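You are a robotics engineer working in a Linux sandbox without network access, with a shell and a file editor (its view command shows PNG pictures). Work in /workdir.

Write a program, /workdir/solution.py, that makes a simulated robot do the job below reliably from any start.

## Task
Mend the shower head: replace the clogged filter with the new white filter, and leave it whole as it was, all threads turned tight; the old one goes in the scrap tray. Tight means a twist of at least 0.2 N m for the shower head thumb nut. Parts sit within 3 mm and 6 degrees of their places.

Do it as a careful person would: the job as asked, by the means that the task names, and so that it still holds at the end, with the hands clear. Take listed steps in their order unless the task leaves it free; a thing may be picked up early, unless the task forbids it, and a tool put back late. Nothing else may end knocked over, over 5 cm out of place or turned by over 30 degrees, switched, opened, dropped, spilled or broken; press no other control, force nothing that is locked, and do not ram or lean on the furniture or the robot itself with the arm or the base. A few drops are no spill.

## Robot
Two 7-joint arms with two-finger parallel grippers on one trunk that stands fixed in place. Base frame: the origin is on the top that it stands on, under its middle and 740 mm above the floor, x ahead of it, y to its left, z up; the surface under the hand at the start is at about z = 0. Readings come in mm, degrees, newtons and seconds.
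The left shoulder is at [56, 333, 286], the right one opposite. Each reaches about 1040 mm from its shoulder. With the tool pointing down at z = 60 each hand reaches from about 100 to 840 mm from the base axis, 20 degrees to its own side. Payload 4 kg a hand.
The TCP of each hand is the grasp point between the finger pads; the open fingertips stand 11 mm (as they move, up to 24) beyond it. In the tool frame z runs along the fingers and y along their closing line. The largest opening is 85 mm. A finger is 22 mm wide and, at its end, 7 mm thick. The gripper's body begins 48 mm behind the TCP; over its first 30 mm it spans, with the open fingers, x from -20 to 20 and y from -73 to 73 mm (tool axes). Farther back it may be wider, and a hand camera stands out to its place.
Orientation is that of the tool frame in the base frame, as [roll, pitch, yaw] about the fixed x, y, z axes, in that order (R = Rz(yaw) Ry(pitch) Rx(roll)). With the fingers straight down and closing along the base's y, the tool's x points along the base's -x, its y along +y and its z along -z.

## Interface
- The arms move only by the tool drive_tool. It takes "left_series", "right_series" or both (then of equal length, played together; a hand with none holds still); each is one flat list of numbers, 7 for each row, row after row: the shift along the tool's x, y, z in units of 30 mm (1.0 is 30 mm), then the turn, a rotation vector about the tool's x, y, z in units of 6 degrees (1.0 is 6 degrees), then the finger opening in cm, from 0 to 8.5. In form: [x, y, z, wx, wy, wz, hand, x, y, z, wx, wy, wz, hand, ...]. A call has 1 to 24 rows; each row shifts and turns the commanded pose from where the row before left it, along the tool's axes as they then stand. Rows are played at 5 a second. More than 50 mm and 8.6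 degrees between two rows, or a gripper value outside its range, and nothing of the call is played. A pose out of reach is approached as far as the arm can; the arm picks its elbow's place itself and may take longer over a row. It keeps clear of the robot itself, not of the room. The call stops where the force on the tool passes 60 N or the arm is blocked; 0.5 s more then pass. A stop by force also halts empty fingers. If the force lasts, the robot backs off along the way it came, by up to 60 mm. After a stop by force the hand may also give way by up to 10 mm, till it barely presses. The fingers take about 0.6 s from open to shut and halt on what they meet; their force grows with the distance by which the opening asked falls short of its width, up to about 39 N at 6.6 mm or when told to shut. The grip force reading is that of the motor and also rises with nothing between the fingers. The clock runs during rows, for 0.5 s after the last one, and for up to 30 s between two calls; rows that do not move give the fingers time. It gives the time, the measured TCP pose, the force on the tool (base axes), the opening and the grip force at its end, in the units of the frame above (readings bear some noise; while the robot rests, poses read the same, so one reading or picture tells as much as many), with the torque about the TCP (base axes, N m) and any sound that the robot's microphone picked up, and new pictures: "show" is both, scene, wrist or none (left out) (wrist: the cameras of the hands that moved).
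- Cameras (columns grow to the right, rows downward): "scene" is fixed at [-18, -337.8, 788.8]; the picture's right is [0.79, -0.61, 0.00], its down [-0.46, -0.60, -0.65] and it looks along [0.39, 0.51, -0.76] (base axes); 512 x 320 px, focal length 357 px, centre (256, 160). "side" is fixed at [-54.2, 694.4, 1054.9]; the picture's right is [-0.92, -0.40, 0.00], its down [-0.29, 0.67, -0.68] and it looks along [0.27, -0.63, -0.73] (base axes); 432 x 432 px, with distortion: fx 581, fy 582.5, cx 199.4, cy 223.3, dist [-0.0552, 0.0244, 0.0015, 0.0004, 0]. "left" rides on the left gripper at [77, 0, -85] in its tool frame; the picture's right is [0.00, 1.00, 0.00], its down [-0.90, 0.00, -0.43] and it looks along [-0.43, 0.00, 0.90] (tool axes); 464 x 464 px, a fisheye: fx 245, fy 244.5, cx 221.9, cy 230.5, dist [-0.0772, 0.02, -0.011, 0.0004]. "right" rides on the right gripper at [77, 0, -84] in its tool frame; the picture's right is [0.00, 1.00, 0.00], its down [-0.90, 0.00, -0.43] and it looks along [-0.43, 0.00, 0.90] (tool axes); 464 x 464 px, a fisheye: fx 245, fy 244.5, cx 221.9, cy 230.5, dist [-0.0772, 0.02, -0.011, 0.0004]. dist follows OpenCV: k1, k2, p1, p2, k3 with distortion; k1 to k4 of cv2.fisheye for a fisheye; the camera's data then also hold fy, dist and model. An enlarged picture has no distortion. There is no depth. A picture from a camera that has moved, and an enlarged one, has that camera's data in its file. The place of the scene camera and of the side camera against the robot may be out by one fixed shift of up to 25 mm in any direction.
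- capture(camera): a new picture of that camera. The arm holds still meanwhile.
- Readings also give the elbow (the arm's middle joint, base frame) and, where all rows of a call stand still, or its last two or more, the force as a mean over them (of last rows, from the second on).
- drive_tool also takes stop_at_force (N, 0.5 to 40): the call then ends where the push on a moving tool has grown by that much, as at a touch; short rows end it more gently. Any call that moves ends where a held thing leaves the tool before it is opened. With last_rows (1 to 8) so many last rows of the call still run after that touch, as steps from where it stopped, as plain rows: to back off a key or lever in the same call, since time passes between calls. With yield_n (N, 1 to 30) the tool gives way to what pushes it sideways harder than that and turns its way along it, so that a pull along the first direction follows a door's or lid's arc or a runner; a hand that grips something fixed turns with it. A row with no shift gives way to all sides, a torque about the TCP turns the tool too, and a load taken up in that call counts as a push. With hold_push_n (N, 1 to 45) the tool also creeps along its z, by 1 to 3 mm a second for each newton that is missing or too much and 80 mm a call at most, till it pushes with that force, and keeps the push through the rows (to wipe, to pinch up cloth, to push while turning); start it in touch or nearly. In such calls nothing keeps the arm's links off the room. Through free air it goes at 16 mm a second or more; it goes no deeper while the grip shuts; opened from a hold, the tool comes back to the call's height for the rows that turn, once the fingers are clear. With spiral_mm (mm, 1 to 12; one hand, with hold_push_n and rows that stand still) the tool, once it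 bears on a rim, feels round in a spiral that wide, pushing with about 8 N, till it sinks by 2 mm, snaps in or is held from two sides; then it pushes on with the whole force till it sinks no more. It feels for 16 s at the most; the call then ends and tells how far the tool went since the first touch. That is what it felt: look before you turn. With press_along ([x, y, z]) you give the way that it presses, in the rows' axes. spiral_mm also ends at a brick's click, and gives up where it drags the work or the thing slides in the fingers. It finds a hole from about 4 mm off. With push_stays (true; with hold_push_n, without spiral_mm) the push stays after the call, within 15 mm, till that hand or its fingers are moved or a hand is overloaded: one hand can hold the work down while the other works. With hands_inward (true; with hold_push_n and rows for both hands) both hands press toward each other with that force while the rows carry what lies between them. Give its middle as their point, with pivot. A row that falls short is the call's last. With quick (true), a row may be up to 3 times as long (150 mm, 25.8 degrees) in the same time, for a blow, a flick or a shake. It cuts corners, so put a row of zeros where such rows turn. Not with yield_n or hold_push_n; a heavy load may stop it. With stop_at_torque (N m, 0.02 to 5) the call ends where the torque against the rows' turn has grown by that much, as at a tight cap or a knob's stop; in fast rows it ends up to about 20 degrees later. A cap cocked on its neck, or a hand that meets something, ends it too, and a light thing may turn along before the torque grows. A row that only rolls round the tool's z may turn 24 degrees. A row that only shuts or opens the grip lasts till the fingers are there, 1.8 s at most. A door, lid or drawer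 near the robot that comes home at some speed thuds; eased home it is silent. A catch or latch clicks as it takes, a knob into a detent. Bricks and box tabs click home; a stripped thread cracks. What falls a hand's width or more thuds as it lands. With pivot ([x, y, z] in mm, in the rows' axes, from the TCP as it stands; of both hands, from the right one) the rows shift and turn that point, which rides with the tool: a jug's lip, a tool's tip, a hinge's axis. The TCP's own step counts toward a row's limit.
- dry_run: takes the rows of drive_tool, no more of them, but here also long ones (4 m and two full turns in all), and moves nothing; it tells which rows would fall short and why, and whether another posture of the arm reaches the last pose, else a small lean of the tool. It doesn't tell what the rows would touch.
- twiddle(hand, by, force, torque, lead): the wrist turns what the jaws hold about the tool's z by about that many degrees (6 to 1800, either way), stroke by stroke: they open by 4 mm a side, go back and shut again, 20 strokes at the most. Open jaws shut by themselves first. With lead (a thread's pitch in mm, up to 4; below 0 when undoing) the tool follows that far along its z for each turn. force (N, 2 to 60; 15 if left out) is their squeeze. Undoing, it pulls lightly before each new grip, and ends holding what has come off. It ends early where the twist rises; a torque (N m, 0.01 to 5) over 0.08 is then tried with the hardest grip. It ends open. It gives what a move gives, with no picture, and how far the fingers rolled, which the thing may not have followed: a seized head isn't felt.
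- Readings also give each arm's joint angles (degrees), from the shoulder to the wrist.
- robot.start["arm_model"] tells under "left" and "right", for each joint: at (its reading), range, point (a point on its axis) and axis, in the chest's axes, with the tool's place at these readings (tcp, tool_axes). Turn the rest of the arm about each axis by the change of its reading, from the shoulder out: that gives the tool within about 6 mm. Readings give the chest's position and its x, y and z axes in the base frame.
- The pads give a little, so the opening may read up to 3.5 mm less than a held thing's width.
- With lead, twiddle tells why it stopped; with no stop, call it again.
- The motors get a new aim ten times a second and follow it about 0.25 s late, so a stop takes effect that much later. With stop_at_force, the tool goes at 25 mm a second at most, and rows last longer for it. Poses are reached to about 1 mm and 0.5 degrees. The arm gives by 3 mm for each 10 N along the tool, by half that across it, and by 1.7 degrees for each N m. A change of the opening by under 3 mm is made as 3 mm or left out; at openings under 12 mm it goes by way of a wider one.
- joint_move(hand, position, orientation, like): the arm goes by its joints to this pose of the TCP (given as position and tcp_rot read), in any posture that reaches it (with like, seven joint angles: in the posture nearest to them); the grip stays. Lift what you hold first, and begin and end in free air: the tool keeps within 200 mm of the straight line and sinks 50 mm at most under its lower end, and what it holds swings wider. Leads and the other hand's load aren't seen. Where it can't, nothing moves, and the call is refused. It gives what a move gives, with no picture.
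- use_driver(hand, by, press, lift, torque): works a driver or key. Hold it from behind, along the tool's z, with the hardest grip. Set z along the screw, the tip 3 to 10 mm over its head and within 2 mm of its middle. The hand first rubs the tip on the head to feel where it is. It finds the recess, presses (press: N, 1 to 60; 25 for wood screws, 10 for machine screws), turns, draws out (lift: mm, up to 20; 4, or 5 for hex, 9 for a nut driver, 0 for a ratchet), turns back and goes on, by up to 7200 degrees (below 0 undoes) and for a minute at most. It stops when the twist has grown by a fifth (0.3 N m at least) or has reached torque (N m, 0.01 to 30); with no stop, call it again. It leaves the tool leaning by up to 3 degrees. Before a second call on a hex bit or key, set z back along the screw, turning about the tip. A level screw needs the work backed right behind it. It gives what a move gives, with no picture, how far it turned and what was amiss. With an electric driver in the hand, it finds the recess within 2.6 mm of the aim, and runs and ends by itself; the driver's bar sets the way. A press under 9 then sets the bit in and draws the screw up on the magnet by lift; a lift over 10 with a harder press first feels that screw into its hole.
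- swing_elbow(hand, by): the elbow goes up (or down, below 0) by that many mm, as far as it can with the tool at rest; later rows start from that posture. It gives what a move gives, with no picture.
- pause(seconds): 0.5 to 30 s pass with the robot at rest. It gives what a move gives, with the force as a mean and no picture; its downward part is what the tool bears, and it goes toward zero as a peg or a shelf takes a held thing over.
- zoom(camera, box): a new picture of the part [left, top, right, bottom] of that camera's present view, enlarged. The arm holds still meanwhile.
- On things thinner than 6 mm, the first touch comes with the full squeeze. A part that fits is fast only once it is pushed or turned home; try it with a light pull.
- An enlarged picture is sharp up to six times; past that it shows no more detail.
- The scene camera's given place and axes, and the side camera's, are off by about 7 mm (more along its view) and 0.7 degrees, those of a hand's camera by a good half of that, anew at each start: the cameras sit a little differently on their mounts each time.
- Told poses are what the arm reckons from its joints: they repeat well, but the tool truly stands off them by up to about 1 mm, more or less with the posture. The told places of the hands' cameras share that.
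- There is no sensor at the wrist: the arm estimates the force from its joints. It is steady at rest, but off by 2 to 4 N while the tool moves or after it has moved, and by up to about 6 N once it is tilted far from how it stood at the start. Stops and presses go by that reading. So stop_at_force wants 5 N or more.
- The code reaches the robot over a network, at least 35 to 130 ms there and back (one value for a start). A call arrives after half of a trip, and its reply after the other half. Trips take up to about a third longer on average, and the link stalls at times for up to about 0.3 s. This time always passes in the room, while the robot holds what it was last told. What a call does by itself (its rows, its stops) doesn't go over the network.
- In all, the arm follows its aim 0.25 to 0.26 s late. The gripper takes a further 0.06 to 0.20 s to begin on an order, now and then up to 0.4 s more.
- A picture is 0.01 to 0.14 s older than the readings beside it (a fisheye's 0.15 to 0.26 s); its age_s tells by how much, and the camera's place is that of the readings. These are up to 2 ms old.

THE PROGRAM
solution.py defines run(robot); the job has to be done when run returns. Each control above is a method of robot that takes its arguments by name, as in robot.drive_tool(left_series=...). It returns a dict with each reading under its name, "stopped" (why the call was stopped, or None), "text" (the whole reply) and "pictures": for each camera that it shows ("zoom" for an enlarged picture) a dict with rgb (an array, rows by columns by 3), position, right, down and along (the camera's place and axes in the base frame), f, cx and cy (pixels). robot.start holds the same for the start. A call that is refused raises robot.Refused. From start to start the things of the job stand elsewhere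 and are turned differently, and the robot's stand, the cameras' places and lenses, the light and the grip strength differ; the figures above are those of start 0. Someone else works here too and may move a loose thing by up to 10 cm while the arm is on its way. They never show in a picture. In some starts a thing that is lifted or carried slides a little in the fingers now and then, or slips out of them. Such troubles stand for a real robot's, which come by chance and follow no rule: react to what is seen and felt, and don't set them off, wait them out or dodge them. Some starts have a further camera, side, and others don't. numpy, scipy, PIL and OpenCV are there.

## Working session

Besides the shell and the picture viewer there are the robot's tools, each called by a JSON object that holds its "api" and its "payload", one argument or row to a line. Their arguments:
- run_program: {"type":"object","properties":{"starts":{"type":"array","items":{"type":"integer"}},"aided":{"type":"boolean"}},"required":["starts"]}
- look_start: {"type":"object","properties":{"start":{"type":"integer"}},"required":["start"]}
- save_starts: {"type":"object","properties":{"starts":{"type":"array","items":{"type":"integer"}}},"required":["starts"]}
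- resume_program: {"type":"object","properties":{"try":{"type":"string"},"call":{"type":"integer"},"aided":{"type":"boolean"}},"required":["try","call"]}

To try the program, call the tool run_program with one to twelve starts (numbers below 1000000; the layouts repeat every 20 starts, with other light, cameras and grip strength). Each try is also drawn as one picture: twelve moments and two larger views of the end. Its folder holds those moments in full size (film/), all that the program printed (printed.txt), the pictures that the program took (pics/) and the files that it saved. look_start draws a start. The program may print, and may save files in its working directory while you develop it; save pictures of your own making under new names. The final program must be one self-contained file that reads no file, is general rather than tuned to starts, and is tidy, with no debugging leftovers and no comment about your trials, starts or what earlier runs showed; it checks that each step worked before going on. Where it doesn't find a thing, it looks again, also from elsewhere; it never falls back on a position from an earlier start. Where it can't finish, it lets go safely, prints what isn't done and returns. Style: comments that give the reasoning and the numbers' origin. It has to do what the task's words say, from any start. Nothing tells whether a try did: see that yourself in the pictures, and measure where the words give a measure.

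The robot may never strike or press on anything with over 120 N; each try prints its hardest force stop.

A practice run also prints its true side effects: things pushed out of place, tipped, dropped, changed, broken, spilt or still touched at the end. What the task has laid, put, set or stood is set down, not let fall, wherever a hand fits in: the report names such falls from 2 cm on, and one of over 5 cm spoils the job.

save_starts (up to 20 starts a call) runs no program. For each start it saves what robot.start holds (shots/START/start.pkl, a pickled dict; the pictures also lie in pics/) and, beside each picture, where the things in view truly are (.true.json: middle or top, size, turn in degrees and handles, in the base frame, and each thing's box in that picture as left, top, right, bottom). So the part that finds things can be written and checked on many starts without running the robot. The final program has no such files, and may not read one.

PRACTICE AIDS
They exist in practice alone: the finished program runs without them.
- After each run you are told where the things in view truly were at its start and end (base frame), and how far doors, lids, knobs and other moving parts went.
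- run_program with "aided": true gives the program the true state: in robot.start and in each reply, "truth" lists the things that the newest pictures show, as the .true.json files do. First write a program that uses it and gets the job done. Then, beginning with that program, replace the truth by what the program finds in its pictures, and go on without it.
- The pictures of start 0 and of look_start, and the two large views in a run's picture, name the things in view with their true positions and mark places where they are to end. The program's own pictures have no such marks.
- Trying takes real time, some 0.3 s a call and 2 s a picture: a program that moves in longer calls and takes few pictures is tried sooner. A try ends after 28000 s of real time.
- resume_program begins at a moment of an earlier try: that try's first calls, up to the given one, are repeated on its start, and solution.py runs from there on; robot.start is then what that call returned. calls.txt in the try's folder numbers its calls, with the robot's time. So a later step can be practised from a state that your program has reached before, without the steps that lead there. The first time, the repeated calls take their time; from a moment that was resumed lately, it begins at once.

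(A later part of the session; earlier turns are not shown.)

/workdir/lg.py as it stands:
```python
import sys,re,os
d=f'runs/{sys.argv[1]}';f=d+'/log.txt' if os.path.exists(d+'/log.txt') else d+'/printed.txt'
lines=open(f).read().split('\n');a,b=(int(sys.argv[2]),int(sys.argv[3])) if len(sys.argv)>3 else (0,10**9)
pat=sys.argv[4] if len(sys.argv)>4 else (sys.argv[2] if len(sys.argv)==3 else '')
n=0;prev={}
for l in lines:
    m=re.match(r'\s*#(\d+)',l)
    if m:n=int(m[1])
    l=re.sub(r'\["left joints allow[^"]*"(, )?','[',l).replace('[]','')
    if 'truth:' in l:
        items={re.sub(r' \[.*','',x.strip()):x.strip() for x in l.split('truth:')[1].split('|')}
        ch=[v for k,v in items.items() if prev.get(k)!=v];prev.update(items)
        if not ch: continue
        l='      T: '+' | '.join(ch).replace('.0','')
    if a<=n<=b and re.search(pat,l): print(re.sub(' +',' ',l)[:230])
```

```bash
cd /workdir && python3 lg.py 010_start0 60 300 | sed -E 's/ aim \[ ?([0-9.-]+) ([0-9.-]+) ([0-9.-]+) ?\]/ aimz \3/; s/ Mz [-0-9.]+//' | cut -c1-150 | grep -vE "take_nut|unscrew at|>travel|>settle" | head -230
```

```text
 T: swirl wheel [330, 110] z[84, 95] tilt0 | thumb nut [331, 108] z[115, 130] tilt1
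 fit[11] spray face [330.52 109.34 100.49 0.19 -0.28] sup 0.54
Trying the thumb nut again: the head comes up with it
 #69 t155 let_go>set_down at [389.3, 228.4, 78.0] aimz 79.5 yaw -0 w 26.8 g 38 F [-0.3, 0.3, -0.6] 
 #70 t157 let_go>set_down at [389.4, 228.0, 42.7] aimz 44.5 yaw -0 w 26.8 g 38 F [0.6, 1.7, -2.2] 
 #71 t158 set_down>press at [389.2, 227.9, 39.6] aimz 41.5 yaw -0 w 26.8 g 38 F [0.5, 1.2, -2.0] 
 #72 t159 set_down>press at [389.5, 228.0, 37.1] aimz 38.5 yaw -0 w 26.8 g 39 F [0.3, 0.6, -2.0] 
 #73 t160 set_down>press at [389.9, 227.8, 34.8] aimz 35.5 yaw -0 w 26.8 g 38 F [-0.3, 0.8, 1.0] 
 #74 t161 set_down>press at [389.9, 227.8, 34.8] aimz 32.9 yaw -0 w 26.8 g 38 F [-1.4, 0.9, 7.1] 
 #75 t163 set_down>release at [389.6, 227.9, 34.7] aimz 32.9 yaw -0 w 39.1 g 0 F [-0.1, 0.8, -1.4] 
 #76 t165 set_down>release at [389.6, 228.5, 168.8] aimz 170. yaw -0 w 39.1 g 0 F [0.0, 0.3, -0.8] 
 T: thumb nut [389, 228] z[9, 23] tilt0
 fit[12] thumb nut [389.82 227.47 23.2 0.46 0.69] sup 0.90
 #79 t168 bring>fetch at [389.3, 225.5, 63.4] aimz 65.1 yaw -0 w 45.1 g 0 F [-1.2, 2.8, -0.6] 
 #80 t170 bring>fetch at [388.9, 225.5, 33.1] aimz 35.1 yaw -0 w 45.1 g 0 F [-1.3, 1.5, -0.6] 
 #84 t175 fetch>shut_on at [389.6, 227.8, 35.1] aimz 36.9 yaw -0 w 26.8 g 38 F [-0.4, 1.4, -1.2] 
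 #85 t176 bring>fetch at [389.2, 227.2, 50.1] aimz 51.9 yaw -0 w 26.8 g 38 F [-2.3, 0.4, -0.9] 
 T: thumb nut [389, 227] z[24, 38] tilt0
 fit[13] thumb nut [388.96 227.16 37.27 0.04 0.82] sup 0.87
 #88 t180 park>set_down at [389.3, 228.3, 79.3] aimz 80.8 yaw -0 w 26.8 g 38 F [0.5, -0.9, -2.1] 
 #89 t182 park>set_down at [389.5, 227.8, 44.3] aimz 45.8 yaw -0 w 26.8 g 38 F [1.0, 1.0, 0.2] 
 #90 t183 set_down>press at [389.4, 227.7, 41.1] aimz 42.8 yaw -0 w 26.8 g 38 F [0.5, 2.0, 0.3] 
 #91 t184 set_down>press at [389.5, 228.2, 37.7] aimz 39.8 yaw -0 w 26.8 g 39 F [0.2, 1.4, 0.3] 
 #92 t184 set_down>press at [389.8, 227.9, 35.3] aimz 36.8 yaw -0 w 26.8 g 38 F [0.2, 1.9, -0.2] 
 #93 t186 set_down>press at [389.6, 228.0, 35.2] aimz 35. yaw -0 w 26.8 g 38 F [-0.7, 2.7, 5.5] 
 #94 t186 set_down>press at [389.6, 228.0, 35.2] aimz 33.3 yaw -0 w 26.8 g 38 F [-1.2, 3.0, 8.1] 
 #95 t188 set_down>release at [389.6, 228.1, 35.1] aimz 33.3 yaw -0 w 39.6 g 0 F [0.3, 1.6, 0.2] 
 #96 t190 set_down>release at [389.7, 228.6, 168.8] aimz 170. yaw -0 w 39.6 g 0 F [1.9, 0.5, -2.0] 
 T: thumb nut [389, 228] z[9, 23] tilt0
 fit[14] thumb nut [389.72 227.99 23.22 0.03 0.75] sup 0.90
===== take off the spray face call 98
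 fit[15] spray face [330.32 109.91 100.83 -0.12 -0.39] sup 0.75
 #101 t195 bring>fetch at [329.9, 109.1, 141.9] aimz 142.9 yaw -0 w 74.4 g 0 F [0.0, 0.3, 0.5] 
 #102 t197 bring>fetch at [329.8, 108.2, 101.9] aimz 102.9 yaw -0 w 74.4 g 0 F [0.0, 1.1, -1.5] 
 #105 t201 fetch>shut_on at [330.5, 109.6, 103.2] aimz 103.7 yaw -0 w 55.9 g 38 F [-0.9, 1.3, -1.2] 
 #106 t203 fetch>draw_off at [330.6, 109.7, 161.3] aimz 162.2 yaw -0 w 55.9 g 38 F [0.9, 1.6, -0.8] 
 T: flow limiter [330, 110] z[73, 84] tilt0 | spray face [330, 110] z[119, 159] tilt0 | clogged filter [330, 110] z[61, 73] tilt0
 fit[16] spray face [330.38 109.46 158.87 0.03 0.02] sup 0.72
 #109 t206 park>set_down at [439.8, 158.4, 95.0] aimz 96.4 yaw -0 w 55.9 g 38 F [1.1, 0.8, -2.4] 
 #110 t209 park>set_down at [439.9, 158.1, 60.0] aimz 61.4 yaw -0 w 55.9 g 38 F [-0.5, -0.1, -0.3] 
 #111 t210 set_down>press at [439.8, 158.1, 57.3] aimz 58.4 yaw -0 w 55.9 g 39 F [0.1, 0.4, -0.4] 
 #112 t210 set_down>press at [439.9, 158.1, 53.9] aimz 55.4 yaw -0 w 55.9 g 38 F [-1.2, 1.4, -0.3] 
 #113 t212 set_down>press at [440.0, 158.3, 51.5] aimz 52.4 yaw -0 w 55.9 g 38 F [-0.9, 1.7, -0.7] 
 #114 t212 set_down>press at [440.4, 158.1, 51.3] aimz 50. yaw -0 w 55.9 g 38 F [-2.3, 1.5, 4.1] 
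 #115 t213 set_down>press at [440.6, 157.9, 51.1] aimz 47.8 yaw -0 w 55.9 g 38 F [-2.1, 1.6, 7.0] 
 #116 t215 set_down>release at [440.4, 157.9, 51.1] aimz 47.8 yaw -0 w 68.0 g 0 F [-1.6, 1.8, -0.4] 
 #117 t217 set_down>release at [439.7, 158.4, 169.1] aimz 170. yaw -0 w 68.0 g 0 F [1.3, -0.3, -0.5] 
 T: spray face [440, 158] z[9, 49] tilt0
 fit[17] spray face [440.39 157.79 48.32 0.05 0.25] sup 0.83
===== take off the swirl wheel call 119
 fit[18] swirl wheel [331.04 110.29 94.52 0.07 -0.24] sup 0.74
 #122 t222 bring>fetch at [330.6, 108.9, 137.4] aimz 138.6 yaw -0 w 58.0 g 0 F [-0.9, 1.3, -1.8] 
 #123 t223 bring>fetch at [330.5, 108.9, 107.6] aimz 108.6 yaw -0 w 58.0 g 0 F [-0.9, 0.7, -1.9] 
 #127 t228 fetch>shut_on at [330.6, 110.1, 108.9] aimz 109.2 yaw -0 w 40.0 g 38 F [-0.5, 1.6, 0.3] 
 #128 t230 fetch>draw_off at [330.9, 110.4, 143.8] aimz 144.9 yaw -0 w 40.0 g 39 F [0.3, -0.2, -1.6] 
 T: swirl wheel [331, 110] z[119, 130] tilt0
 fit[19] swirl wheel [331.01 110.33 129.35 0.02 0.23] sup 0.83
 #131 t234 park>set_down at [399.4, 308.5, 77.4] aimz 79.4 yaw -0 w 40.0 g 39 F [-0.5, 0.0, -0.9] 
 #132 t236 park>set_down at [399.2, 308.1, 42.5] aimz 44.4 yaw -0 w 40.0 g 39 F [-0.2, 0.2, -1.1] 
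 #133 t237 set_down>press at [399.0, 308.2, 39.5] aimz 41.4 yaw -0 w 40.0 g 38 F [-0.6, 0.4, -0.3] 
 #134 t238 set_down>press at [399.5, 308.4, 36.1] aimz 38.4 yaw -0 w 40.0 g 38 F [0.0, 0.0, 0.4] 
 #135 t239 set_down>press at [399.5, 308.0, 33.9] aimz 35.4 yaw -0 w 40.0 g 39 F [0.8, 0.0, 2.5] 
 #136 t240 set_down>press at [399.6, 308.0, 33.9] aimz 33.6 yaw -0 w 40.0 g 38 F [0.5, -0.1, 6.8] 
 #137 t241 set_down>press at [399.7, 308.0, 33.9] aimz 31.8 yaw -0 w 40.0 g 38 F [-0.4, 0.9, 11.0] 
 #138 t243 set_down>release at [399.5, 308.1, 33.9] aimz 31.8 yaw -0 w 51.6 g 0 F [0.6, 0.8, 0.8] 
 #139 t245 set_down>release at [399.4, 308.9, 168.6] aimz 170. yaw -0 w 51.6 g 0 F [1.1, 0.8, -0.1] 
 T: swirl wheel [399, 308] z[9, 20] tilt0
 fit[20] swirl wheel [399.62 308.13 19.74 0.14 0.26] sup 0.89
===== take off the flow limiter call 141
 fit[21] flow limiter [330.25 109.68 83.13 -0.07 -0. ] sup 0.74
 #144 t250 bring>fetch at [329.3, 108.6, 127.7] aimz 128.7 yaw -0 w 47.5 g 0 F [-0.5, 0.1, -1.5] 
 #145 t252 bring>fetch at [329.5, 108.2, 97.7] aimz 98.7 yaw -0 w 47.5 g 0 F [-1.0, -0.4, 0.4] 
 #149 t256 fetch>shut_on at [329.3, 109.9, 99.1] aimz 99.8 yaw -0 w 30.0 g 32 F [-0.3, -0.5, 0.6] 
 #150 t258 fetch>draw_off at [330.3, 110.1, 145.7] aimz 146.1 yaw 0 w 30.0 g 32 F [-1.8, -0.1, -1.1] 
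 T: flow limiter [330, 110] z[120, 131] tilt0
 fit[22] flow limiter [330.65 109.9 129.85 -0.03 -0.07] sup 0.85
 #153 t262 park>set_down at [428.6, 48.3, 80.0] aimz 80.9 yaw 0 w 30.0 g 31 F [-0.2, 1.8, -0.7] 
 #154 t264 park>set_down at [428.9, 47.7, 45.0] aimz 45.9 yaw 0 w 30.0 g 31 F [-0.5, 1.4, -1.9] 
 #155 t265 set_down>press at [429.1, 47.6, 41.8] aimz 42.9 yaw 0 w 30.0 g 32 F [-0.4, 1.9, -1.7] 
 #156 t266 set_down>press at [429.2, 47.6, 39.6] aimz 39.9 yaw 0 w 30.0 g 32 F [0.3, 1.9, -1.3] 
 #157 t267 set_down>press at [428.9, 47.9, 36.5] aimz 36.9 yaw 0 w 30.0 g 31 F [0.4, 1.5, -1.7] 
 #158 t268 set_down>press at [429.1, 47.5, 35.1] aimz 34. yaw 0 w 30.0 g 31 F [0.1, 1.4, 1.9] 
 #159 t269 set_down>press at [429.2, 47.5, 35.1] aimz 32.5 yaw 0 w 30.0 g 32 F [0.5, 1.5, 4.5] 
 #160 t270 set_down>release at [428.9, 47.6, 35.1] aimz 32.5 yaw 0 w 42.0 g 0 F [0.7, 1.0, -1.7] 
 #161 t272 set_down>release at [428.8, 48.2, 169.9] aimz 170. yaw -0 w 42.0 g 0 F [-0.6, 0.8, -1.0] 
 T: flow limiter [429, 48] z[9, 20] tilt0
 fit[23] flow limiter [429.92 47.24 19.43 0.02 0.31] sup 1.00
===== lay the clogged filter in the scrap tray call 163
 fit[24] white filter [330.25 109.86 71.26 0.12 -0.06] sup 0.80
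 #166 t277 bring>fetch at [330.3, 108.4, 114.6] aimz 115.6 yaw 0 w 58.0 g 0 F [1.1, -0.2, -0.2] 
 #167 t279 bring>fetch at [329.7, 108.2, 84.5] aimz 85.6 yaw 0 w 58.0 g 0 F [0.8, 0.5, 0.8] 
 #171 t283 fetch>shut_on at [329.7, 109.6, 86.3] aimz 86.8 yaw 0 w 40.0 g 31 F [1.1, 0.0, 0.0] 
 #172 t285 draw_off>twist_off at [329.9, 109.5, 86.4] aimz 86.8 yaw -45 w 40.0 g 31 F [1.3, 0.3, -1.3] 
 T: clogged filter [330, 109] z[61, 73] tilt0
 fit[25] plate [330.49 109.45 61.11 0.84 1.72] sup 0.55
 #174 t289 draw_off>twist_off at [330.2, 109.3, 93.8] aimz 94.8 yaw -45 w 40.0 g 31 F [-0.3, 0.2, -0.2] 
 T: clogged filter [330, 109] z[69, 81] tilt0 | body [330, 109] z[9, 112] tilt0
 fit[26] plate [330.38 109.5 60.65 1.2 1.35] sup 0.66
 #176 t293 draw_off>twist_off at [330.1, 110.0, 101.8] aimz 102.8 yaw -45 w 40.0 g 31 F [-0.3, -0.1, -0.5] 
 T: clogged filter [330, 110] z[77, 89] tilt0
 fit[27] plate [330.31 109.54 60.29 0.56 0.07] sup 0.62
 #178 t297 draw_off>twist_off at [329.7, 109.8, 109.6] aimz 110.8 yaw -45 w 40.0 g 31 F [0.3, 0.5, -1.1] 
 T: clogged filter [330, 110] z[84, 97] tilt0 | body [330, 110] z[9, 112] tilt0
 fit[28] plate [330.83 109.84 60.11 -0.21 -0.3 ] sup 0.76
 #180 t301 draw_off>twist_off at [330.4, 109.9, 117.7] aimz 118.8 yaw -45 w 40.0 g 31 F [-1.1, 1.9, -0.5] 
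 T: clogged filter [331, 110] z[92, 105] tilt0
 fit[29] plate [330.56 110.08 60.35 -0.09 -0.35] sup 0.71
 #182 t305 draw_off>twist_off at [330.1, 109.7, 126.1] aimz 126.8 yaw -45 w 40.0 g 31 F [-0.1, 1.4, -1.8] 
 T: clogged filter [330, 110] z[101, 113] tilt0
 fit[30] plate [330.68 109.81 60.09 0.18 -0.12] sup 0.78
 #184 t309 draw_off>twist_off at [330.1, 110.2, 133.9] aimz 134.8 yaw -45 w 40.0 g 31 F [-0.4, 1.2, -1.3] 
 T: clogged filter [330, 110] z[109, 121] tilt0
 fit[31] plate [330.47 109.89 60.17 0.13 0.02] sup 0.75
 #186 t310 fetch>draw_off at [330.2, 110.2, 145.2] aimz 145.3 yaw -45 w 40.0 g 31 F [-0.6, 0.8, -1.0] 
 T: clogged filter [330, 110] z[120, 132] tilt0
 fit[32] white filter [330.79 110.44 131.1 0.09 -0.17] sup 0.90
 T: clogged filter [269, -167] z[145, 158] tilt0
 fit[34] white filter [ 269.06 -166.92 156.51 -0.12 0.29] sup 0.91
 #192 t317 scrap>set_down at [309.3, -171.8, 84.9] aimz 84.2 yaw 0 w 40.0 g 31 F [0.2, 1.9, -1.4] 
 #193 t320 scrap>set_down at [309.7, -172.0, 49.8] aimz 49.2 yaw 0 w 40.0 g 31 F [-1.0, 1.7, 0.9] 
 #194 t320 set_down>press at [310.0, -172.1, 47.1] aimz 46.2 yaw 0 w 40.0 g 30 F [-1.6, 1.3, 0.8] 
 #195 t321 set_down>press at [308.9, -171.5, 43.4] aimz 43.2 yaw 0 w 40.0 g 31 F [-1.5, 0.8, 0.8] 
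 #196 t322 set_down>press at [309.1, -171.9, 40.5] aimz 40.2 yaw 0 w 40.0 g 31 F [-1.0, -0.3, -0.7] 
 #197 t323 set_down>press at [309.4, -172.0, 38.2] aimz 37.2 yaw 0 w 40.0 g 31 F [-0.5, -1.2, 0.5] 
 #198 t324 set_down>press at [309.3, -172.0, 38.1] aimz 35.9 yaw 0 w 40.0 g 31 F [-1.1, -0.4, 3.6] 
 #199 t326 set_down>release at [309.3, -171.7, 38.1] aimz 35.9 yaw 0 w 52.0 g 0 F [-0.9, -0.9, -0.6] 
 #200 t328 set_down>release at [310.1, -171.4, 170.5] aimz 170. yaw 0 w 52.0 g 0 F [-1.4, 0.8, -1.8] 
 T: clogged filter [310, -172] z[13, 25] tilt0
 fit[36] white filter [ 309.83 -172.11 23.96 0.03 0.39] sup 0.99
===== put on the white filter call 204
 fit[37] white filter [458.91 -40.46 19.19 -0.02 0.13] sup 0.99
 #207 t335 bring>fetch at [458.2, -42.7, 62.8] aimz 63.6 yaw 0 w 58.0 g 0 F [0.7, 2.7, -0.5] 
 #208 t337 bring>fetch at [458.5, -42.1, 33.1] aimz 33.6 yaw 0 w 58.0 g 0 F [-0.9, 0.9, 0.0] 
 #212 t342 fetch>shut_on at [459.0, -40.3, 33.4] aimz 33.5 yaw 0 w 39.1 g 38 F [-0.3, 0.1, -0.2] 
 #213 t343 bring>fetch at [459.3, -40.3, 48.3] aimz 48.5 yaw 0 w 39.1 g 39 F [-0.2, 1.2, 0.3] 
 T: white filter [459, -40] z[24, 36] tilt0
 fit[38] white filter [459.44 -40.46 35.44 0.19 -0.11] sup 0.93
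 T: white filter [295, 108] z[145, 157] tilt0
 fit[39] tip [331.2 109.74 112. -0. -0. ] sup 1.00
 fit[40] white filter [295.75 107.94 155.89 0.22 -0.03] sup 0.94
 #221 t351 stack>enter at [330.3, 110.2, 142.0] aimz 142.8 yaw 0 w 39.1 g 38 F [-0.3, -0.4, 0.4] 
 T: white filter [330, 110] z[118, 130] tilt0
 fit[41] white filter [330.57 109.85 129.02 0.22 -0. ] sup 0.93
 #226 t355 enter>press at [330.8, 109.8, 139.7] aimz 140.7 yaw 0 w 39.1 g 38 F [-0.7, -0.8, 0.7] 
 #227 t356 enter>press at [330.7, 110.2, 137.7] aimz 138.7 yaw 0 w 39.1 g 38 F [0.1, -0.5, 1.2] 
 #228 t357 enter>press at [330.8, 109.8, 135.8] aimz 136.7 yaw 0 w 39.1 g 38 F [-0.8, -0.2, 0.3] 
 #229 t358 enter>press at [330.9, 110.2, 133.4] aimz 134.7 yaw 0 w 39.1 g 38 F [-0.6, 0.0, 0.1] 
 #230 t359 enter>press at [331.1, 110.0, 132.3] aimz 132.7 yaw 0 w 39.1 g 38 F [-0.8, -0.2, 0.2] 
 #231 t360 enter>press at [331.0, 109.8, 129.7] aimz 130.7 yaw 0 w 39.1 g 38 F [-1.3, -0.1, 0.3] 
 #232 t361 stack>press at [330.7, 110.9, 124.9] aimz 125.7 yaw 0 w 39.1 g 38 F [-0.5, 0.1, 0.4] 
 #233 t362 stack>press at [331.1, 110.3, 121.4] aimz 120.7 yaw 0 w 39.1 g 38 F [-1.5, 1.1, 3.6] 
 #234 t363 stack>press at [330.9, 110.1, 117.5] aimz 115.7 yaw 0 w 39.1 g 38 F [0.0, 0.3, 7.1] 
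 #235 t364 stack>press at [331.1, 109.9, 111.9] aimz 110.7 yaw 0 w 39.1 g 38 F [-1.2, 0.5, 8.0] 
 #236 t365 stack>press at [331.0, 109.7, 107.6] aimz 105.7 yaw 0 w 39.1 g 38 F [-0.8, 0.7, 7.6] 
 #237 t366 stack>press at [331.0, 109.9, 102.5] aimz 100.7 yaw 0 w 39.1 g 38 F [-1.3, 0.3, 7.3] 
 #238 t367 stack>press at [330.8, 109.6, 97.2] aimz 95.7 yaw 0 w 39.1 g 38 F [-1.2, 0.3, 6.8] 
 #239 t368 stack>press at [331.0, 109.7, 92.3] aimz 90.7 yaw 0 w 39.1 g 39 F [-1.6, 1.1, 7.4] 
 #240 t369 stack>press at [330.9, 109.7, 86.9] aimz 85.7 yaw 0 w 39.1 g 38 F [-1.9, 1.3, 8.1] 
 #241 t370 stack>press at [331.0, 109.7, 85.2] aimz 82.5 yaw 0 w 39.1 g 39 F [-2.4, 1.2, 10.6] 
 #242 t371 stack>press at [331.0, 109.7, 85.2] aimz 81. yaw 0 w 39.1 g 38 F [-3.1, 2.0, 15.4] 
 #243 t372 stack>press at [331.1, 109.6, 85.2] aimz 79.5 yaw 0 w 39.1 g 37 F [-3.5, 2.1, 17.7] 
 #244 t373 stack>press at [331.2, 109.6, 85.1] aimz 78. yaw 0 w 39.1 g 38 F [-4.3, 2.8, 22.6] 
 #245 t374 stack>press at [331.2, 109.5, 84.8] aimz 76.6 yaw -0 w 39.1 g 38 F [-3.7, 1.9, 24.4] 
 #246 t375 stack>press at [331.2, 109.3, 84.0] aimz 75.5 yaw -0 w 39.1 g 38 F [-4.0, 2.0, 25.2] 
 #247 t376 bring>stack at [331.1, 108.7, 83.9] aimz 83.5 yaw 0 w 39.1 g 38 F [-1.1, 4.3, 5.7] 
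 #248 t378 stack>release at [331.1, 108.9, 83.9] aimz 83.5 yaw 0 w 52.0 g 0 F [-0.8, 1.2, 1.1] 
 #249 t379 stack>release at [330.9, 108.0, 169.2] aimz 170. yaw 0 w 52.0 g 0 F [0.0, -0.1, -1.2] 
 T: white filter [331, 109] z[61, 73] tilt0
 fit[42] white filter [330.7 109.34 71.52 0.01 0.14] sup 0.82
===== put on the flow limiter call 251
 fit[43] flow limiter [430.47 46.78 19.77 0.02 0.16] sup 1.00
 #254 t384 bring>fetch at [429.8, 44.6, 63.9] aimz 64.7 yaw 0 w 48.0 g 0 F [1.2, 1.5, -0.7] 
 #255 t386 bring>fetch at [429.9, 44.5, 34.1] aimz 34.7 yaw 0 w 48.0 g 0 F [-1.0, 1.3, -0.8] 
 #257 t389 fetch>shut_on at [430.5, 46.6, 34.2] aimz 35.3 yaw 0 w 30.0 g 38 F [-0.1, 0.6, -1.6] 
 #258 t390 bring>fetch at [430.1, 47.0, 49.6] aimz 50.3 yaw 0 w 30.0 g 38 F [-0.1, 1.1, -3.0] 
 T: flow limiter [429, 47] z[24, 35] tilt0
 fit[44] flow limiter [429.67 46.74 34.64 0.1 0.19] sup 0.88
 T: flow limiter [294, 108] z[144, 155] tilt0
 fit[45] tip [331.31 109.11 112. -0. 0. ] sup 1.00
 fit[46] flow limiter [294.8 107.74 153.85 0.12 0.25] sup 0.83
 #266 t398 stack>enter at [332.2, 109.0, 143.4] aimz 144.1 yaw 0 w 30.0 g 38 F [-0.2, 1.3, -0.9] 
 T: flow limiter [331, 109] z[118, 129] tilt0
 fit[47] flow limiter [331.38 108.91 127.86 0.14 0.15] sup 0.82
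 #268 t399 enter>press at [331.9, 109.1, 141.3] aimz 142.1 yaw 0 w 30.0 g 38 F [0.6, 1.0, -1.2] 
 #269 t400 enter>press at [332.2, 108.9, 139.2] aimz 140.1 yaw 0 w 30.0 g 38 F [1.1, 0.3, -1.5] 
 #270 t401 enter>press at [332.0, 108.9, 137.0] aimz 138.1 yaw 0 w 30.0 g 38 F [0.9, -0.2, -1.2] 
 #271 t402 enter>press at [331.9, 109.0, 134.8] aimz 136.1 yaw 0 w 30.0 g 38 F [-0.3, -0.2, -1.5] 
 #272 t403 enter>press at [332.0, 109.2, 132.8] aimz 134.1 yaw 0 w 30.0 g 38 F [-0.4, -0.7, -1.7] 
 #273 t404 enter>press at [332.0, 109.3, 131.7] aimz 132.5 yaw 0 w 30.0 g 38 F [-0.3, -1.0, -1.2] 
 #274 t405 stack>press at [332.0, 108.9, 126.6] aimz 127.5 yaw 0 w 30.0 g 38 F [-0.1, -1.4, -1.2] 
 #275 t406 stack>press at [331.8, 108.7, 121.1] aimz 122.5 yaw 0 w 30.0 g 38 F [-1.0, -0.9, -1.0] 
 #276 t406 stack>press at [331.6, 108.8, 116.4] aimz 117.5 yaw 0 w 30.0 g 38 F [-0.3, -1.1, -0.6] 
 #277 t407 stack>press at [331.7, 108.8, 111.5] aimz 112.5 yaw 0 w 30.0 g 39 F [0.0, 0.9, 0.2] 
 #278 t408 stack>press at [331.8, 108.8, 107.2] aimz 107.5 yaw 0 w 30.0 g 38 F [-0.4, 1.3, 0.6] 
 #279 t409 stack>press at [331.6, 108.8, 101.9] aimz 102.5 yaw 0 w 30.0 g 38 F [0.3, 0.8, 0.0] 
 #280 t410 stack>press at [331.9, 108.8, 98.3] aimz 97.8 yaw 0 w 30.0 g 38 F [0.1, 1.5, 4.0] 
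 #281 t411 stack>press at [331.9, 108.8, 98.3] aimz 96.7 yaw 0 w 30.0 g 38 F [-0.2, 1.6, 6.7] 
 #282 t412 stack>press at [332.0, 108.7, 98.3] aimz 95.6 yaw 0 w 30.0 g 38 F [-0.9, 2.1, 9.3] 
 #283 t413 bring>stack at [331.9, 108.1, 98.3] aimz 97.8 yaw 0 w 30.0 g 39 F [1.0, 4.3, 4.7] 
 #284 t415 stack>release at [331.8, 108.2, 98.3] aimz 97.8 yaw 0 w 41.5 g 0 F [1.3, 0.9, 0.8] 
 #285 t416 stack>release at [331.3, 107.9, 169.6] aimz 170. yaw 0 w 41.5 g 0 F [0.2, 0.9, -2.0] 
 T: flow limiter [330, 109] z[73, 84] tilt0 | body [330, 109] z[9, 112] tilt0
 fit[48] flow limiter [330.37 108.66 82.76 0.2 -0.32] sup 0.76
===== put on the swirl wheel call 287
 fit[49] swirl wheel [399.72 308.23 19.21 -0.01 0.37] sup 0.89
 #290 t422 bring>fetch at [399.1, 306.2, 61.4] aimz 63.6 yaw 0 w 57.6 g 0 F [0.2, -0.2, -0.1] 
 #291 t424 bring>fetch at [399.2, 306.3, 31.8] aimz 33.6 yaw 0 w 57.6 g 0 F [-0.6, -0.4, -0.9] 
 #295 t428 fetch>shut_on at [399.8, 308.8, 33.7] aimz 35.5 yaw 0 w 40.0 g 32 F [-0.2, 1.5, -0.7] 
 #296 t429 bring>fetch at [399.5, 308.6, 48.1] aimz 50.5 yaw 0 w 40.0 g 31 F [0.3, 2.0, -1.0] 
 T: swirl wheel [399, 309] z[24, 35] tilt0
 fit[50] swirl wheel [399.82 308.23 34.18 0. 0.06] sup 0.88
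 fit[51] tip [331.12 109.19 112. 0. 0. ] sup 1.00
 T: swirl wheel [295, 108] z[145, 156] tilt0
 fit[52] swirl wheel [294.63 107.92 154.93 0.16 0.47] sup 0.86
```

```bash
cd /workdir && python3 lg.py 010_start0 340 485 | sed -E 's/ aim \[ ?([0-9.-]+) ([0-9.-]+) ([0-9.-]+) ?\]/ aimz \3/' | cut -c1-210 | grep -vE "take_nut at|>travel|>settle|enter>press" | head -130
```

```text
 #341 t475 stack>enter at [331.5, 109.4, 158.5] aimz 159.6 yaw 0 w 55.9 g 32 F [0.5, 0.6, 0.4] Mz 0.21 
 T: spray face [330, 109] z[81, 121] tilt0
 fit[59] spray face [330.84 108.87 120.28 0.09 0.05] sup 0.71
 #357 t490 stack>press at [331.8, 109.4, 105.9] aimz 106.7 yaw 0 w 55.9 g 32 F [-0.1, 0.0, -1.3] Mz 0.10 
 #358 t490 stack>press at [332.0, 109.2, 102.1] aimz 101.7 yaw 0 w 55.9 g 32 F [-1.3, 0.4, 2.3] Mz -0.03 
 #359 t492 stack>press at [332.0, 109.1, 102.1] aimz 100.3 yaw 0 w 55.9 g 32 F [-1.8, 0.9, 5.8] Mz -0.05 
 #360 t492 stack>press at [332.1, 109.1, 102.0] aimz 98.9 yaw 0 w 55.9 g 32 F [-2.5, 1.5, 11.2] Mz -0.03 
 #361 t493 bring>stack at [331.9, 108.0, 102.1] aimz 101.5 yaw 0 w 55.9 g 32 F [-0.7, 2.2, 4.2] Mz -0.12 
 #362 t495 stack>release at [331.8, 108.2, 102.1] aimz 101.5 yaw 0 w 68.0 g 0 F [-0.3, -0.2, 0.0] Mz -0.11 
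 #363 t497 stack>release at [331.4, 108.3, 169.3] aimz 170. yaw 0 w 68.0 g 0 F [2.1, 0.8, 0.4] Mz -0.07 
 T: white filter [331, 109] z[61, 73] tilt0 | spray face [330, 109] z[61, 101] tilt0 | body [330, 109] z[9, 112] tilt0
 fit[60] spray face [331. 108.66 100.46 0.13 0.21] sup 0.75
===== screw the thumb nut tight call 365
 fit[61] thumb nut [390.02 227.9 23.09 0.28 0.55] sup 0.90
 #368 t502 bring>fetch at [389.2, 225.8, 63.5] aimz 65. yaw 0 w 44.9 g 0 F [-0.7, 1.1, -0.9] Mz 0.13 
 #369 t504 bring>fetch at [389.2, 225.9, 33.1] aimz 35. yaw 0 w 44.9 g 0 F [0.3, -0.4, 1.8] Mz 0.00 
 #373 t508 fetch>shut_on at [389.7, 228.3, 35.4] aimz 36.2 yaw 0 w 26.8 g 39 F [0.2, 0.6, 3.2] Mz 0.09 
 #374 t510 bring>fetch at [389.6, 228.0, 49.8] aimz 51.2 yaw 0 w 26.8 g 38 F [1.2, 1.4, -0.9] Mz -0.17 
 T: thumb nut [389, 228] z[24, 38] tilt0
 fit[62] thumb nut [389.45 227.85 36.66 0.24 0.8 ] sup 0.88
 T: thumb nut [294, 108] z[143, 157] tilt0
 fit[63] tip [331.2 109.2 112. 0. -0. ] sup 0.94
 fit[64] thumb nut [294.33 107.58 155.61 -0.01 0.76] sup 0.87
 #382 t518 fasten>enter at [331.9, 110.4, 144.1] aimz 145.3 yaw 0 w 26.8 g 38 F [-0.1, 0.9, -1.0] Mz 0.08 
 T: thumb nut [331, 110] z[118, 132] tilt0
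 fit[65] thumb nut [331.47 110.05 131.04 0.03 0.72] sup 0.87
 #393 t528 bring>fasten at [330.7, 109.3, 133.0] aimz 133.1 yaw 89 w 25.9 g 35 F [-2.5, 3.2, 3.2] Mz -0.42 
 #394 t532 bring>fasten at [331.9, 109.1, 132.0] aimz 131.7 yaw -150 w 24.8 g 32 F [-2.3, 0.7, 0.7] Mz 0.03 
 T: white filter [332, 110] z[61, 74] tilt2 | flow limiter [332, 110] z[73, 85] tilt2 | spray face [332, 109] z[60, 102] tilt2 | thumb nut [333, 110] z[107, 123] tilt2 | body [331, 110] z[8, 113] tilt2
 fit[66] thumb nut [334.39 110.41 121.19 -0.36 1.23] sup 0.81
 #397 t537 take_nut>shut_on at [330.3, 107.7, 132.7] aimz 133.1 yaw 90 w 26.8 g 38 F [0.4, 0.9, -0.7] Mz -0.02 
 #398 t540 bring>fasten at [331.4, 109.1, 131.2] aimz 131.7 yaw -150 w 26.4 g 38 F [-1.4, 4.1, -0.6] Mz 0.00 
 T: white filter [331, 109] z[61, 73] tilt1 | flow limiter [331, 108] z[73, 84] tilt1 | spray face [330, 108] z[61, 101] tilt1 | thumb nut [330, 108] z[107, 121] tilt1 | body [330, 109] z[9, 112] tilt1
 fit[67] thumb nut [331.07 108.56 120.03 0.18 -0.58] sup 0.87
 #401 t546 take_nut>shut_on at [330.7, 107.8, 131.1] aimz 132. yaw 90 w 26.8 g 39 F [0.9, -0.1, 0.1] Mz -0.02 
 #402 t549 bring>fasten at [332.0, 108.9, 130.2] aimz 130.6 yaw -150 w 26.4 g 38 F [-2.4, 3.7, 1.3] Mz 0.12 
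 T: spray face [330, 108] z[61, 102] tilt1 | thumb nut [331, 108] z[106, 120] tilt1 | body [330, 109] z[9, 113] tilt1
 fit[68] thumb nut [331.51 108.49 119.6 0.16 -0.16] sup 0.85
 #405 t555 take_nut>shut_on at [330.4, 107.8, 131.1] aimz 131.5 yaw 90 w 24.8 g 38 F [-0.4, 0.6, 0.9] Mz -0.02 
 #406 t559 bring>fasten at [330.7, 108.9, 130.1] aimz 130.1 yaw -150 w 24.8 g 37 F [-1.8, 4.8, 0.0] Mz -0.06 
 T: white filter [330, 109] z[61, 74] tilt1 | flow limiter [330, 108] z[73, 85] tilt1 | spray face [329, 108] z[61, 102] tilt1 | thumb nut [329, 108] z[105, 120] tilt1
 fit[69] thumb nut [330.11 108.34 118.35 0.49 -1.11] sup 0.82
 #409 t565 take_nut>shut_on at [330.7, 108.2, 129.3] aimz 130.3 yaw 90 w 26.8 g 38 F [-0.2, -0.2, 0.9] Mz -0.05 
 #410 t569 bring>fasten at [331.4, 108.4, 128.7] aimz 128.9 yaw -150 w 26.4 g 38 F [-1.1, 2.4, 0.4] Mz 0.11 
 T: white filter [331, 108] z[61, 74] tilt1 | flow limiter [330, 109] z[73, 84] tilt1 | spray face [330, 109] z[61, 102] tilt1 | thumb nut [330, 108] z[104, 119] tilt1
 fit[70] thumb nut [331. 108.23 117.73 0.46 -0.71] sup 0.86
 #413 t575 take_nut>shut_on at [330.3, 108.1, 129.0] aimz 129.7 yaw 90 w 26.8 g 38 F [-0.8, 0.1, -0.7] Mz -0.06 
 #414 t578 bring>fasten at [332.1, 108.6, 128.2] aimz 128.3 yaw -150 w 26.8 g 38 F [-1.1, 3.5, 0.9] Mz 0.05 
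 T: white filter [331, 109] z[61, 74] tilt1 | flow limiter [331, 109] z[73, 84] tilt1 | thumb nut [331, 108] z[104, 118] tilt1
 fit[71] thumb nut [332.26 108.48 117.12 0.17 -0. ] sup 0.84
 #417 t585 take_nut>shut_on at [330.8, 107.8, 128.2] aimz 129.1 yaw 90 w 25.2 g 38 F [-0.5, 0.3, -1.4] Mz -0.01 
 #418 t588 bring>fasten at [331.4, 108.4, 127.5] aimz 127.7 yaw -150 w 24.8 g 38 F [-2.6, 4.5, 1.1] Mz 0.01 
 T: white filter [331, 108] z[61, 74] tilt1 | flow limiter [330, 109] z[73, 85] tilt1 | spray face [329, 108] z[61, 102] tilt1 | thumb nut [330, 108] z[103, 117] tilt1
 fit[72] thumb nut [331.13 107.83 116.03 0.7 -0.74] sup 0.86
 #421 t594 take_nut>shut_on at [330.4, 108.0, 126.3] aimz 127.4 yaw 30 w 25.2 g 38 F [-0.9, 2.1, -0.4] Mz 0.11 
 #422 t636 fasten>tighten at [330.7, 110.8, 125.2] aimz 127.4 yaw -129 w 37.9 g 0 F [0.3, 0.2, -0.5] Mz 0.01 STOP the twist at the wrist rose to the torque asked for ['fingers rolled: 493.0', 'strokes: 5', 'sto
 #424 t641 take_nut>shut_on at [331.2, 109.7, 127.3] aimz 127.4 yaw 30 w 26.8 g 31 F [-0.9, 0.7, 0.8] Mz 0.13 
 #425 t642 fasten>tighten at [330.8, 109.5, 127.2] aimz 127.4 yaw 20 w 26.8 g 38 F [0.2, 0.6, -0.3] Mz 0.14 
 #426 t644 fasten>tighten at [330.8, 109.5, 127.2] aimz 127.4 yaw 20 w 36.4 g 0 F [0.1, 0.3, -0.3] Mz 0.01 
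 #428 t647 take_nut>shut_on at [330.8, 109.6, 127.3] aimz 127.4 yaw 30 w 26.8 g 32 F [0.6, -0.5, 0.5] Mz -0.01 
 #429 t648 fasten>tighten at [330.8, 109.6, 127.3] aimz 127.4 yaw 21 w 26.8 g 31 F [0.3, 0.8, 0.2] Mz 0.20 
 #430 t650 fasten>tighten at [330.7, 109.6, 127.3] aimz 127.4 yaw 20 w 35.5 g 0 F [0.3, 0.7, 0.1] Mz 0.05 
 #432 t652 take_nut>shut_on at [330.8, 109.7, 127.3] aimz 127.4 yaw 30 w 26.8 g 32 F [0.3, 1.6, 2.1] Mz 0.08 
 #433 t655 fasten>tighten at [330.7, 109.5, 127.3] aimz 127.4 yaw 20 w 26.8 g 38 F [-0.9, 2.8, 1.3] Mz 0.11 
 #434 t656 fasten>tighten at [330.7, 109.5, 127.3] aimz 127.4 yaw 20 w 36.4 g 0 F [-1.0, 2.6, 0.3] Mz -0.11 
 #436 t659 take_nut>shut_on at [330.7, 109.7, 127.4] aimz 127.4 yaw 30 w 26.8 g 32 F [0.1, 2.3, -0.4] Mz 0.03 
 #437 t672 fasten>tighten at [330.9, 110.1, 127.3] aimz 127.4 yaw 3 w 40.0 g 0 F [-1.2, 1.5, -1.0] Mz -0.02 STOP the twist at the wrist rose to the torque asked for ['fingers rolled: 22.0', 'strokes: 2', 'stopp
 #439 t675 take_nut>shut_on at [330.3, 109.5, 127.8] aimz 127.4 yaw 30 w 26.8 g 39 F [-0.8, 1.1, 0.6] Mz -0.01 
 #440 t677 fasten>tighten at [330.2, 109.8, 127.7] aimz 127.4 yaw 21 w 26.8 g 39 F [0.2, 2.3, 0.2] Mz 0.32 
 #441 t679 fasten>tighten at [330.2, 109.8, 127.7] aimz 127.4 yaw 20 w 35.5 g 0 F [0.4, 1.9, -0.1] Mz 0.17 
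 #443 t681 take_nut>shut_on at [330.1, 109.8, 127.7] aimz 127.4 yaw 30 w 26.8 g 31 F [0.0, 1.6, -2.3] Mz 0.00 
 #444 t683 fasten>tighten at [330.5, 109.7, 127.6] aimz 127.4 yaw 21 w 26.8 g 31 F [0.8, 1.3, -0.5] Mz 0.25 
 #445 t684 fasten>tighten at [330.5, 109.7, 127.6] aimz 127.4 yaw 20 w 35.5 g 0 F [1.1, 1.1, -0.2] Mz 0.16 
 #447 t687 take_nut>shut_on at [330.6, 109.7, 127.7] aimz 127.4 yaw 30 w 26.8 g 31 F [-0.4, 1.3, 0.8] Mz -0.01 
 #448 t689 fasten>tighten at [330.6, 110.0, 127.5] aimz 127.4 yaw 21 w 26.8 g 31 F [0.0, 0.6, -0.9] Mz 0.17 
 #449 t690 fasten>tighten at [330.6, 109.9, 127.6] aimz 127.4 yaw 20 w 35.5 g 0 F [0.2, 0.0, -1.0] Mz 0.03 
 #451 t693 take_nut>shut_on at [330.6, 110.0, 127.6] aimz 127.4 yaw 30 w 26.8 g 31 F [-1.1, 0.9, -1.5] Mz -0.01 
 #452 t706 fasten>tighten at [330.4, 110.2, 127.4] aimz 127.4 yaw 1 w 40.0 g 0 F [-0.6, 0.1, -1.6] Mz 0.10 STOP the twist at the wrist rose to the torque asked for ['fingers rolled: 22.0', 'strokes: 2', 'stoppe
 #454 t709 take_nut>shut_on at [331.2, 109.7, 127.2] aimz 127.4 yaw 30 w 26.8 g 38 F [-1.1, 1.5, -0.7] Mz 0.05 
 #455 t711 fasten>tighten at [330.8, 109.9, 127.1] aimz 127.4 yaw 20 w 26.8 g 38 F [-1.6, -0.7, 0.1] Mz 0.22 
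 #456 t712 fasten>tighten at [330.8, 109.9, 127.1] aimz 127.4 yaw 20 w 35.5 g 0 F [-0.8, -0.3, 0.0] Mz 0.02 
 #458 t715 take_nut>shut_on at [331.0, 109.9, 127.2] aimz 127.4 yaw 30 w 26.8 g 31 F [0.0, 0.0, 0.0] Mz -0.02 
 #459 t717 fasten>tighten at [330.3, 109.7, 127.1] aimz 127.4 yaw 20 w 26.8 g 31 F [-0.4, 2.8, 1.0] Mz 0.20 
 #460 t718 fasten>tighten at [330.7, 109.2, 127.4] aimz 127.4 yaw 20 w 35.5 g 0 F [1.2, 1.8, 0.3] Mz 0.10 
 #462 t721 take_nut>shut_on at [330.7, 109.3, 127.5] aimz 127.4 yaw 30 w 26.8 g 31 F [-0.1, 2.2, -0.8] Mz -0.06 
 #463 t723 fasten>tighten at [330.7, 109.7, 127.3] aimz 127.4 yaw 20 w 26.8 g 31 F [0.8, 2.4, 0.7] Mz 0.16 
 #464 t724 fasten>tighten at [330.7, 109.7, 127.3] aimz 127.4 yaw 20 w 36.0 g 0 F [0.4, 1.8, 0.6] Mz 0.01 
 #466 t727 take_nut>shut_on at [331.1, 109.8, 127.5] aimz 127.4 yaw 30 w 26.8 g 30 F [-1.3, -0.4, 0.1] Mz -0.03 
 #467 t740 fasten>tighten at [331.6, 109.8, 127.2] aimz 127.4 yaw 0 w 40.0 g 0 F [-0.3, 0.6, 1.4] Mz 0.10 STOP the twist at the wrist rose to the torque asked for ['fingers rolled: 22.0', 'strokes: 2', 'stopped
 #469 t743 take_nut>shut_on at [331.0, 109.9, 127.2] aimz 127.4 yaw 30 w 26.8 g 38 F [-0.9, 1.3, -0.5] Mz 0.07 
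 #470 t745 fasten>tighten at [330.2, 109.7, 127.2] aimz 127.4 yaw 21 w 26.8 g 38 F [1.1, 2.4, 0.6] Mz 0.27 
 #471 t746 fasten>tighten at [330.3, 109.7, 127.2] aimz 127.4 yaw 20 w 35.5 g 0 F [0.8, 1.5, -0.1] Mz 0.04 
 #473 t749 take_nut>shut_on at [330.4, 110.1, 127.4] aimz 127.4 yaw 30 w 26.8 g 31 F [-0.7, 1.1, -0.1] Mz 0.15 
 #474 t751 fasten>tighten at [330.2, 109.7, 127.3] aimz 127.4 yaw 21 w 26.8 g 32 F [-1.1, 1.9, 0.1] Mz 0.23 
 #475 t752 fasten>tighten at [330.5, 109.4, 127.4] aimz 127.4 yaw 20 w 36.0 g 0 F [0.0, 0.3, 0.3] Mz -0.04 
 #477 t756 take_nut>shut_on at [330.7, 109.7, 127.5] aimz 127.4 yaw 30 w 26.8 g 38 F [-2.3, 1.6, -1.2] Mz 0.12 
 #478 t758 fasten>tighten at [330.6, 109.9, 127.4] aimz 127.4 yaw 21 w 26.8 g 39 F [-0.8, -1.2, -0.5] Mz 0.32 
 #479 t759 fasten>tighten at [330.6, 109.9, 127.4] aimz 127.4 yaw 20 w 35.5 g 0 F [-0.9, -1.2, -0.6] Mz 0.00 
 #480 t760 tighten>release at [330.6, 109.9, 127.4] aimz 127.4 yaw 20 w 35.5 g 0 F [-0.7, -1.3, -0.6] Mz 0.01 
 #481 t762 tighten>release at [330.9, 109.2, 170.1] aimz 170. yaw 20 w 35.5 g 0 F [-0.7, 1.5, -2.6] Mz -0.01 
 T: white filter [331, 110] z[61, 73] tilt0 | flow limiter [331, 110] z[73, 84] tilt0 | spray face [330, 110] z[61, 101] tilt0 | thumb nut [330, 110] z[101, 115] tilt0 | body [330, 110] z[9, 112] tilt0
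 fit[73] thumb nut [394.48 239.98 23.09 0. 0. ] sup 0.00
```

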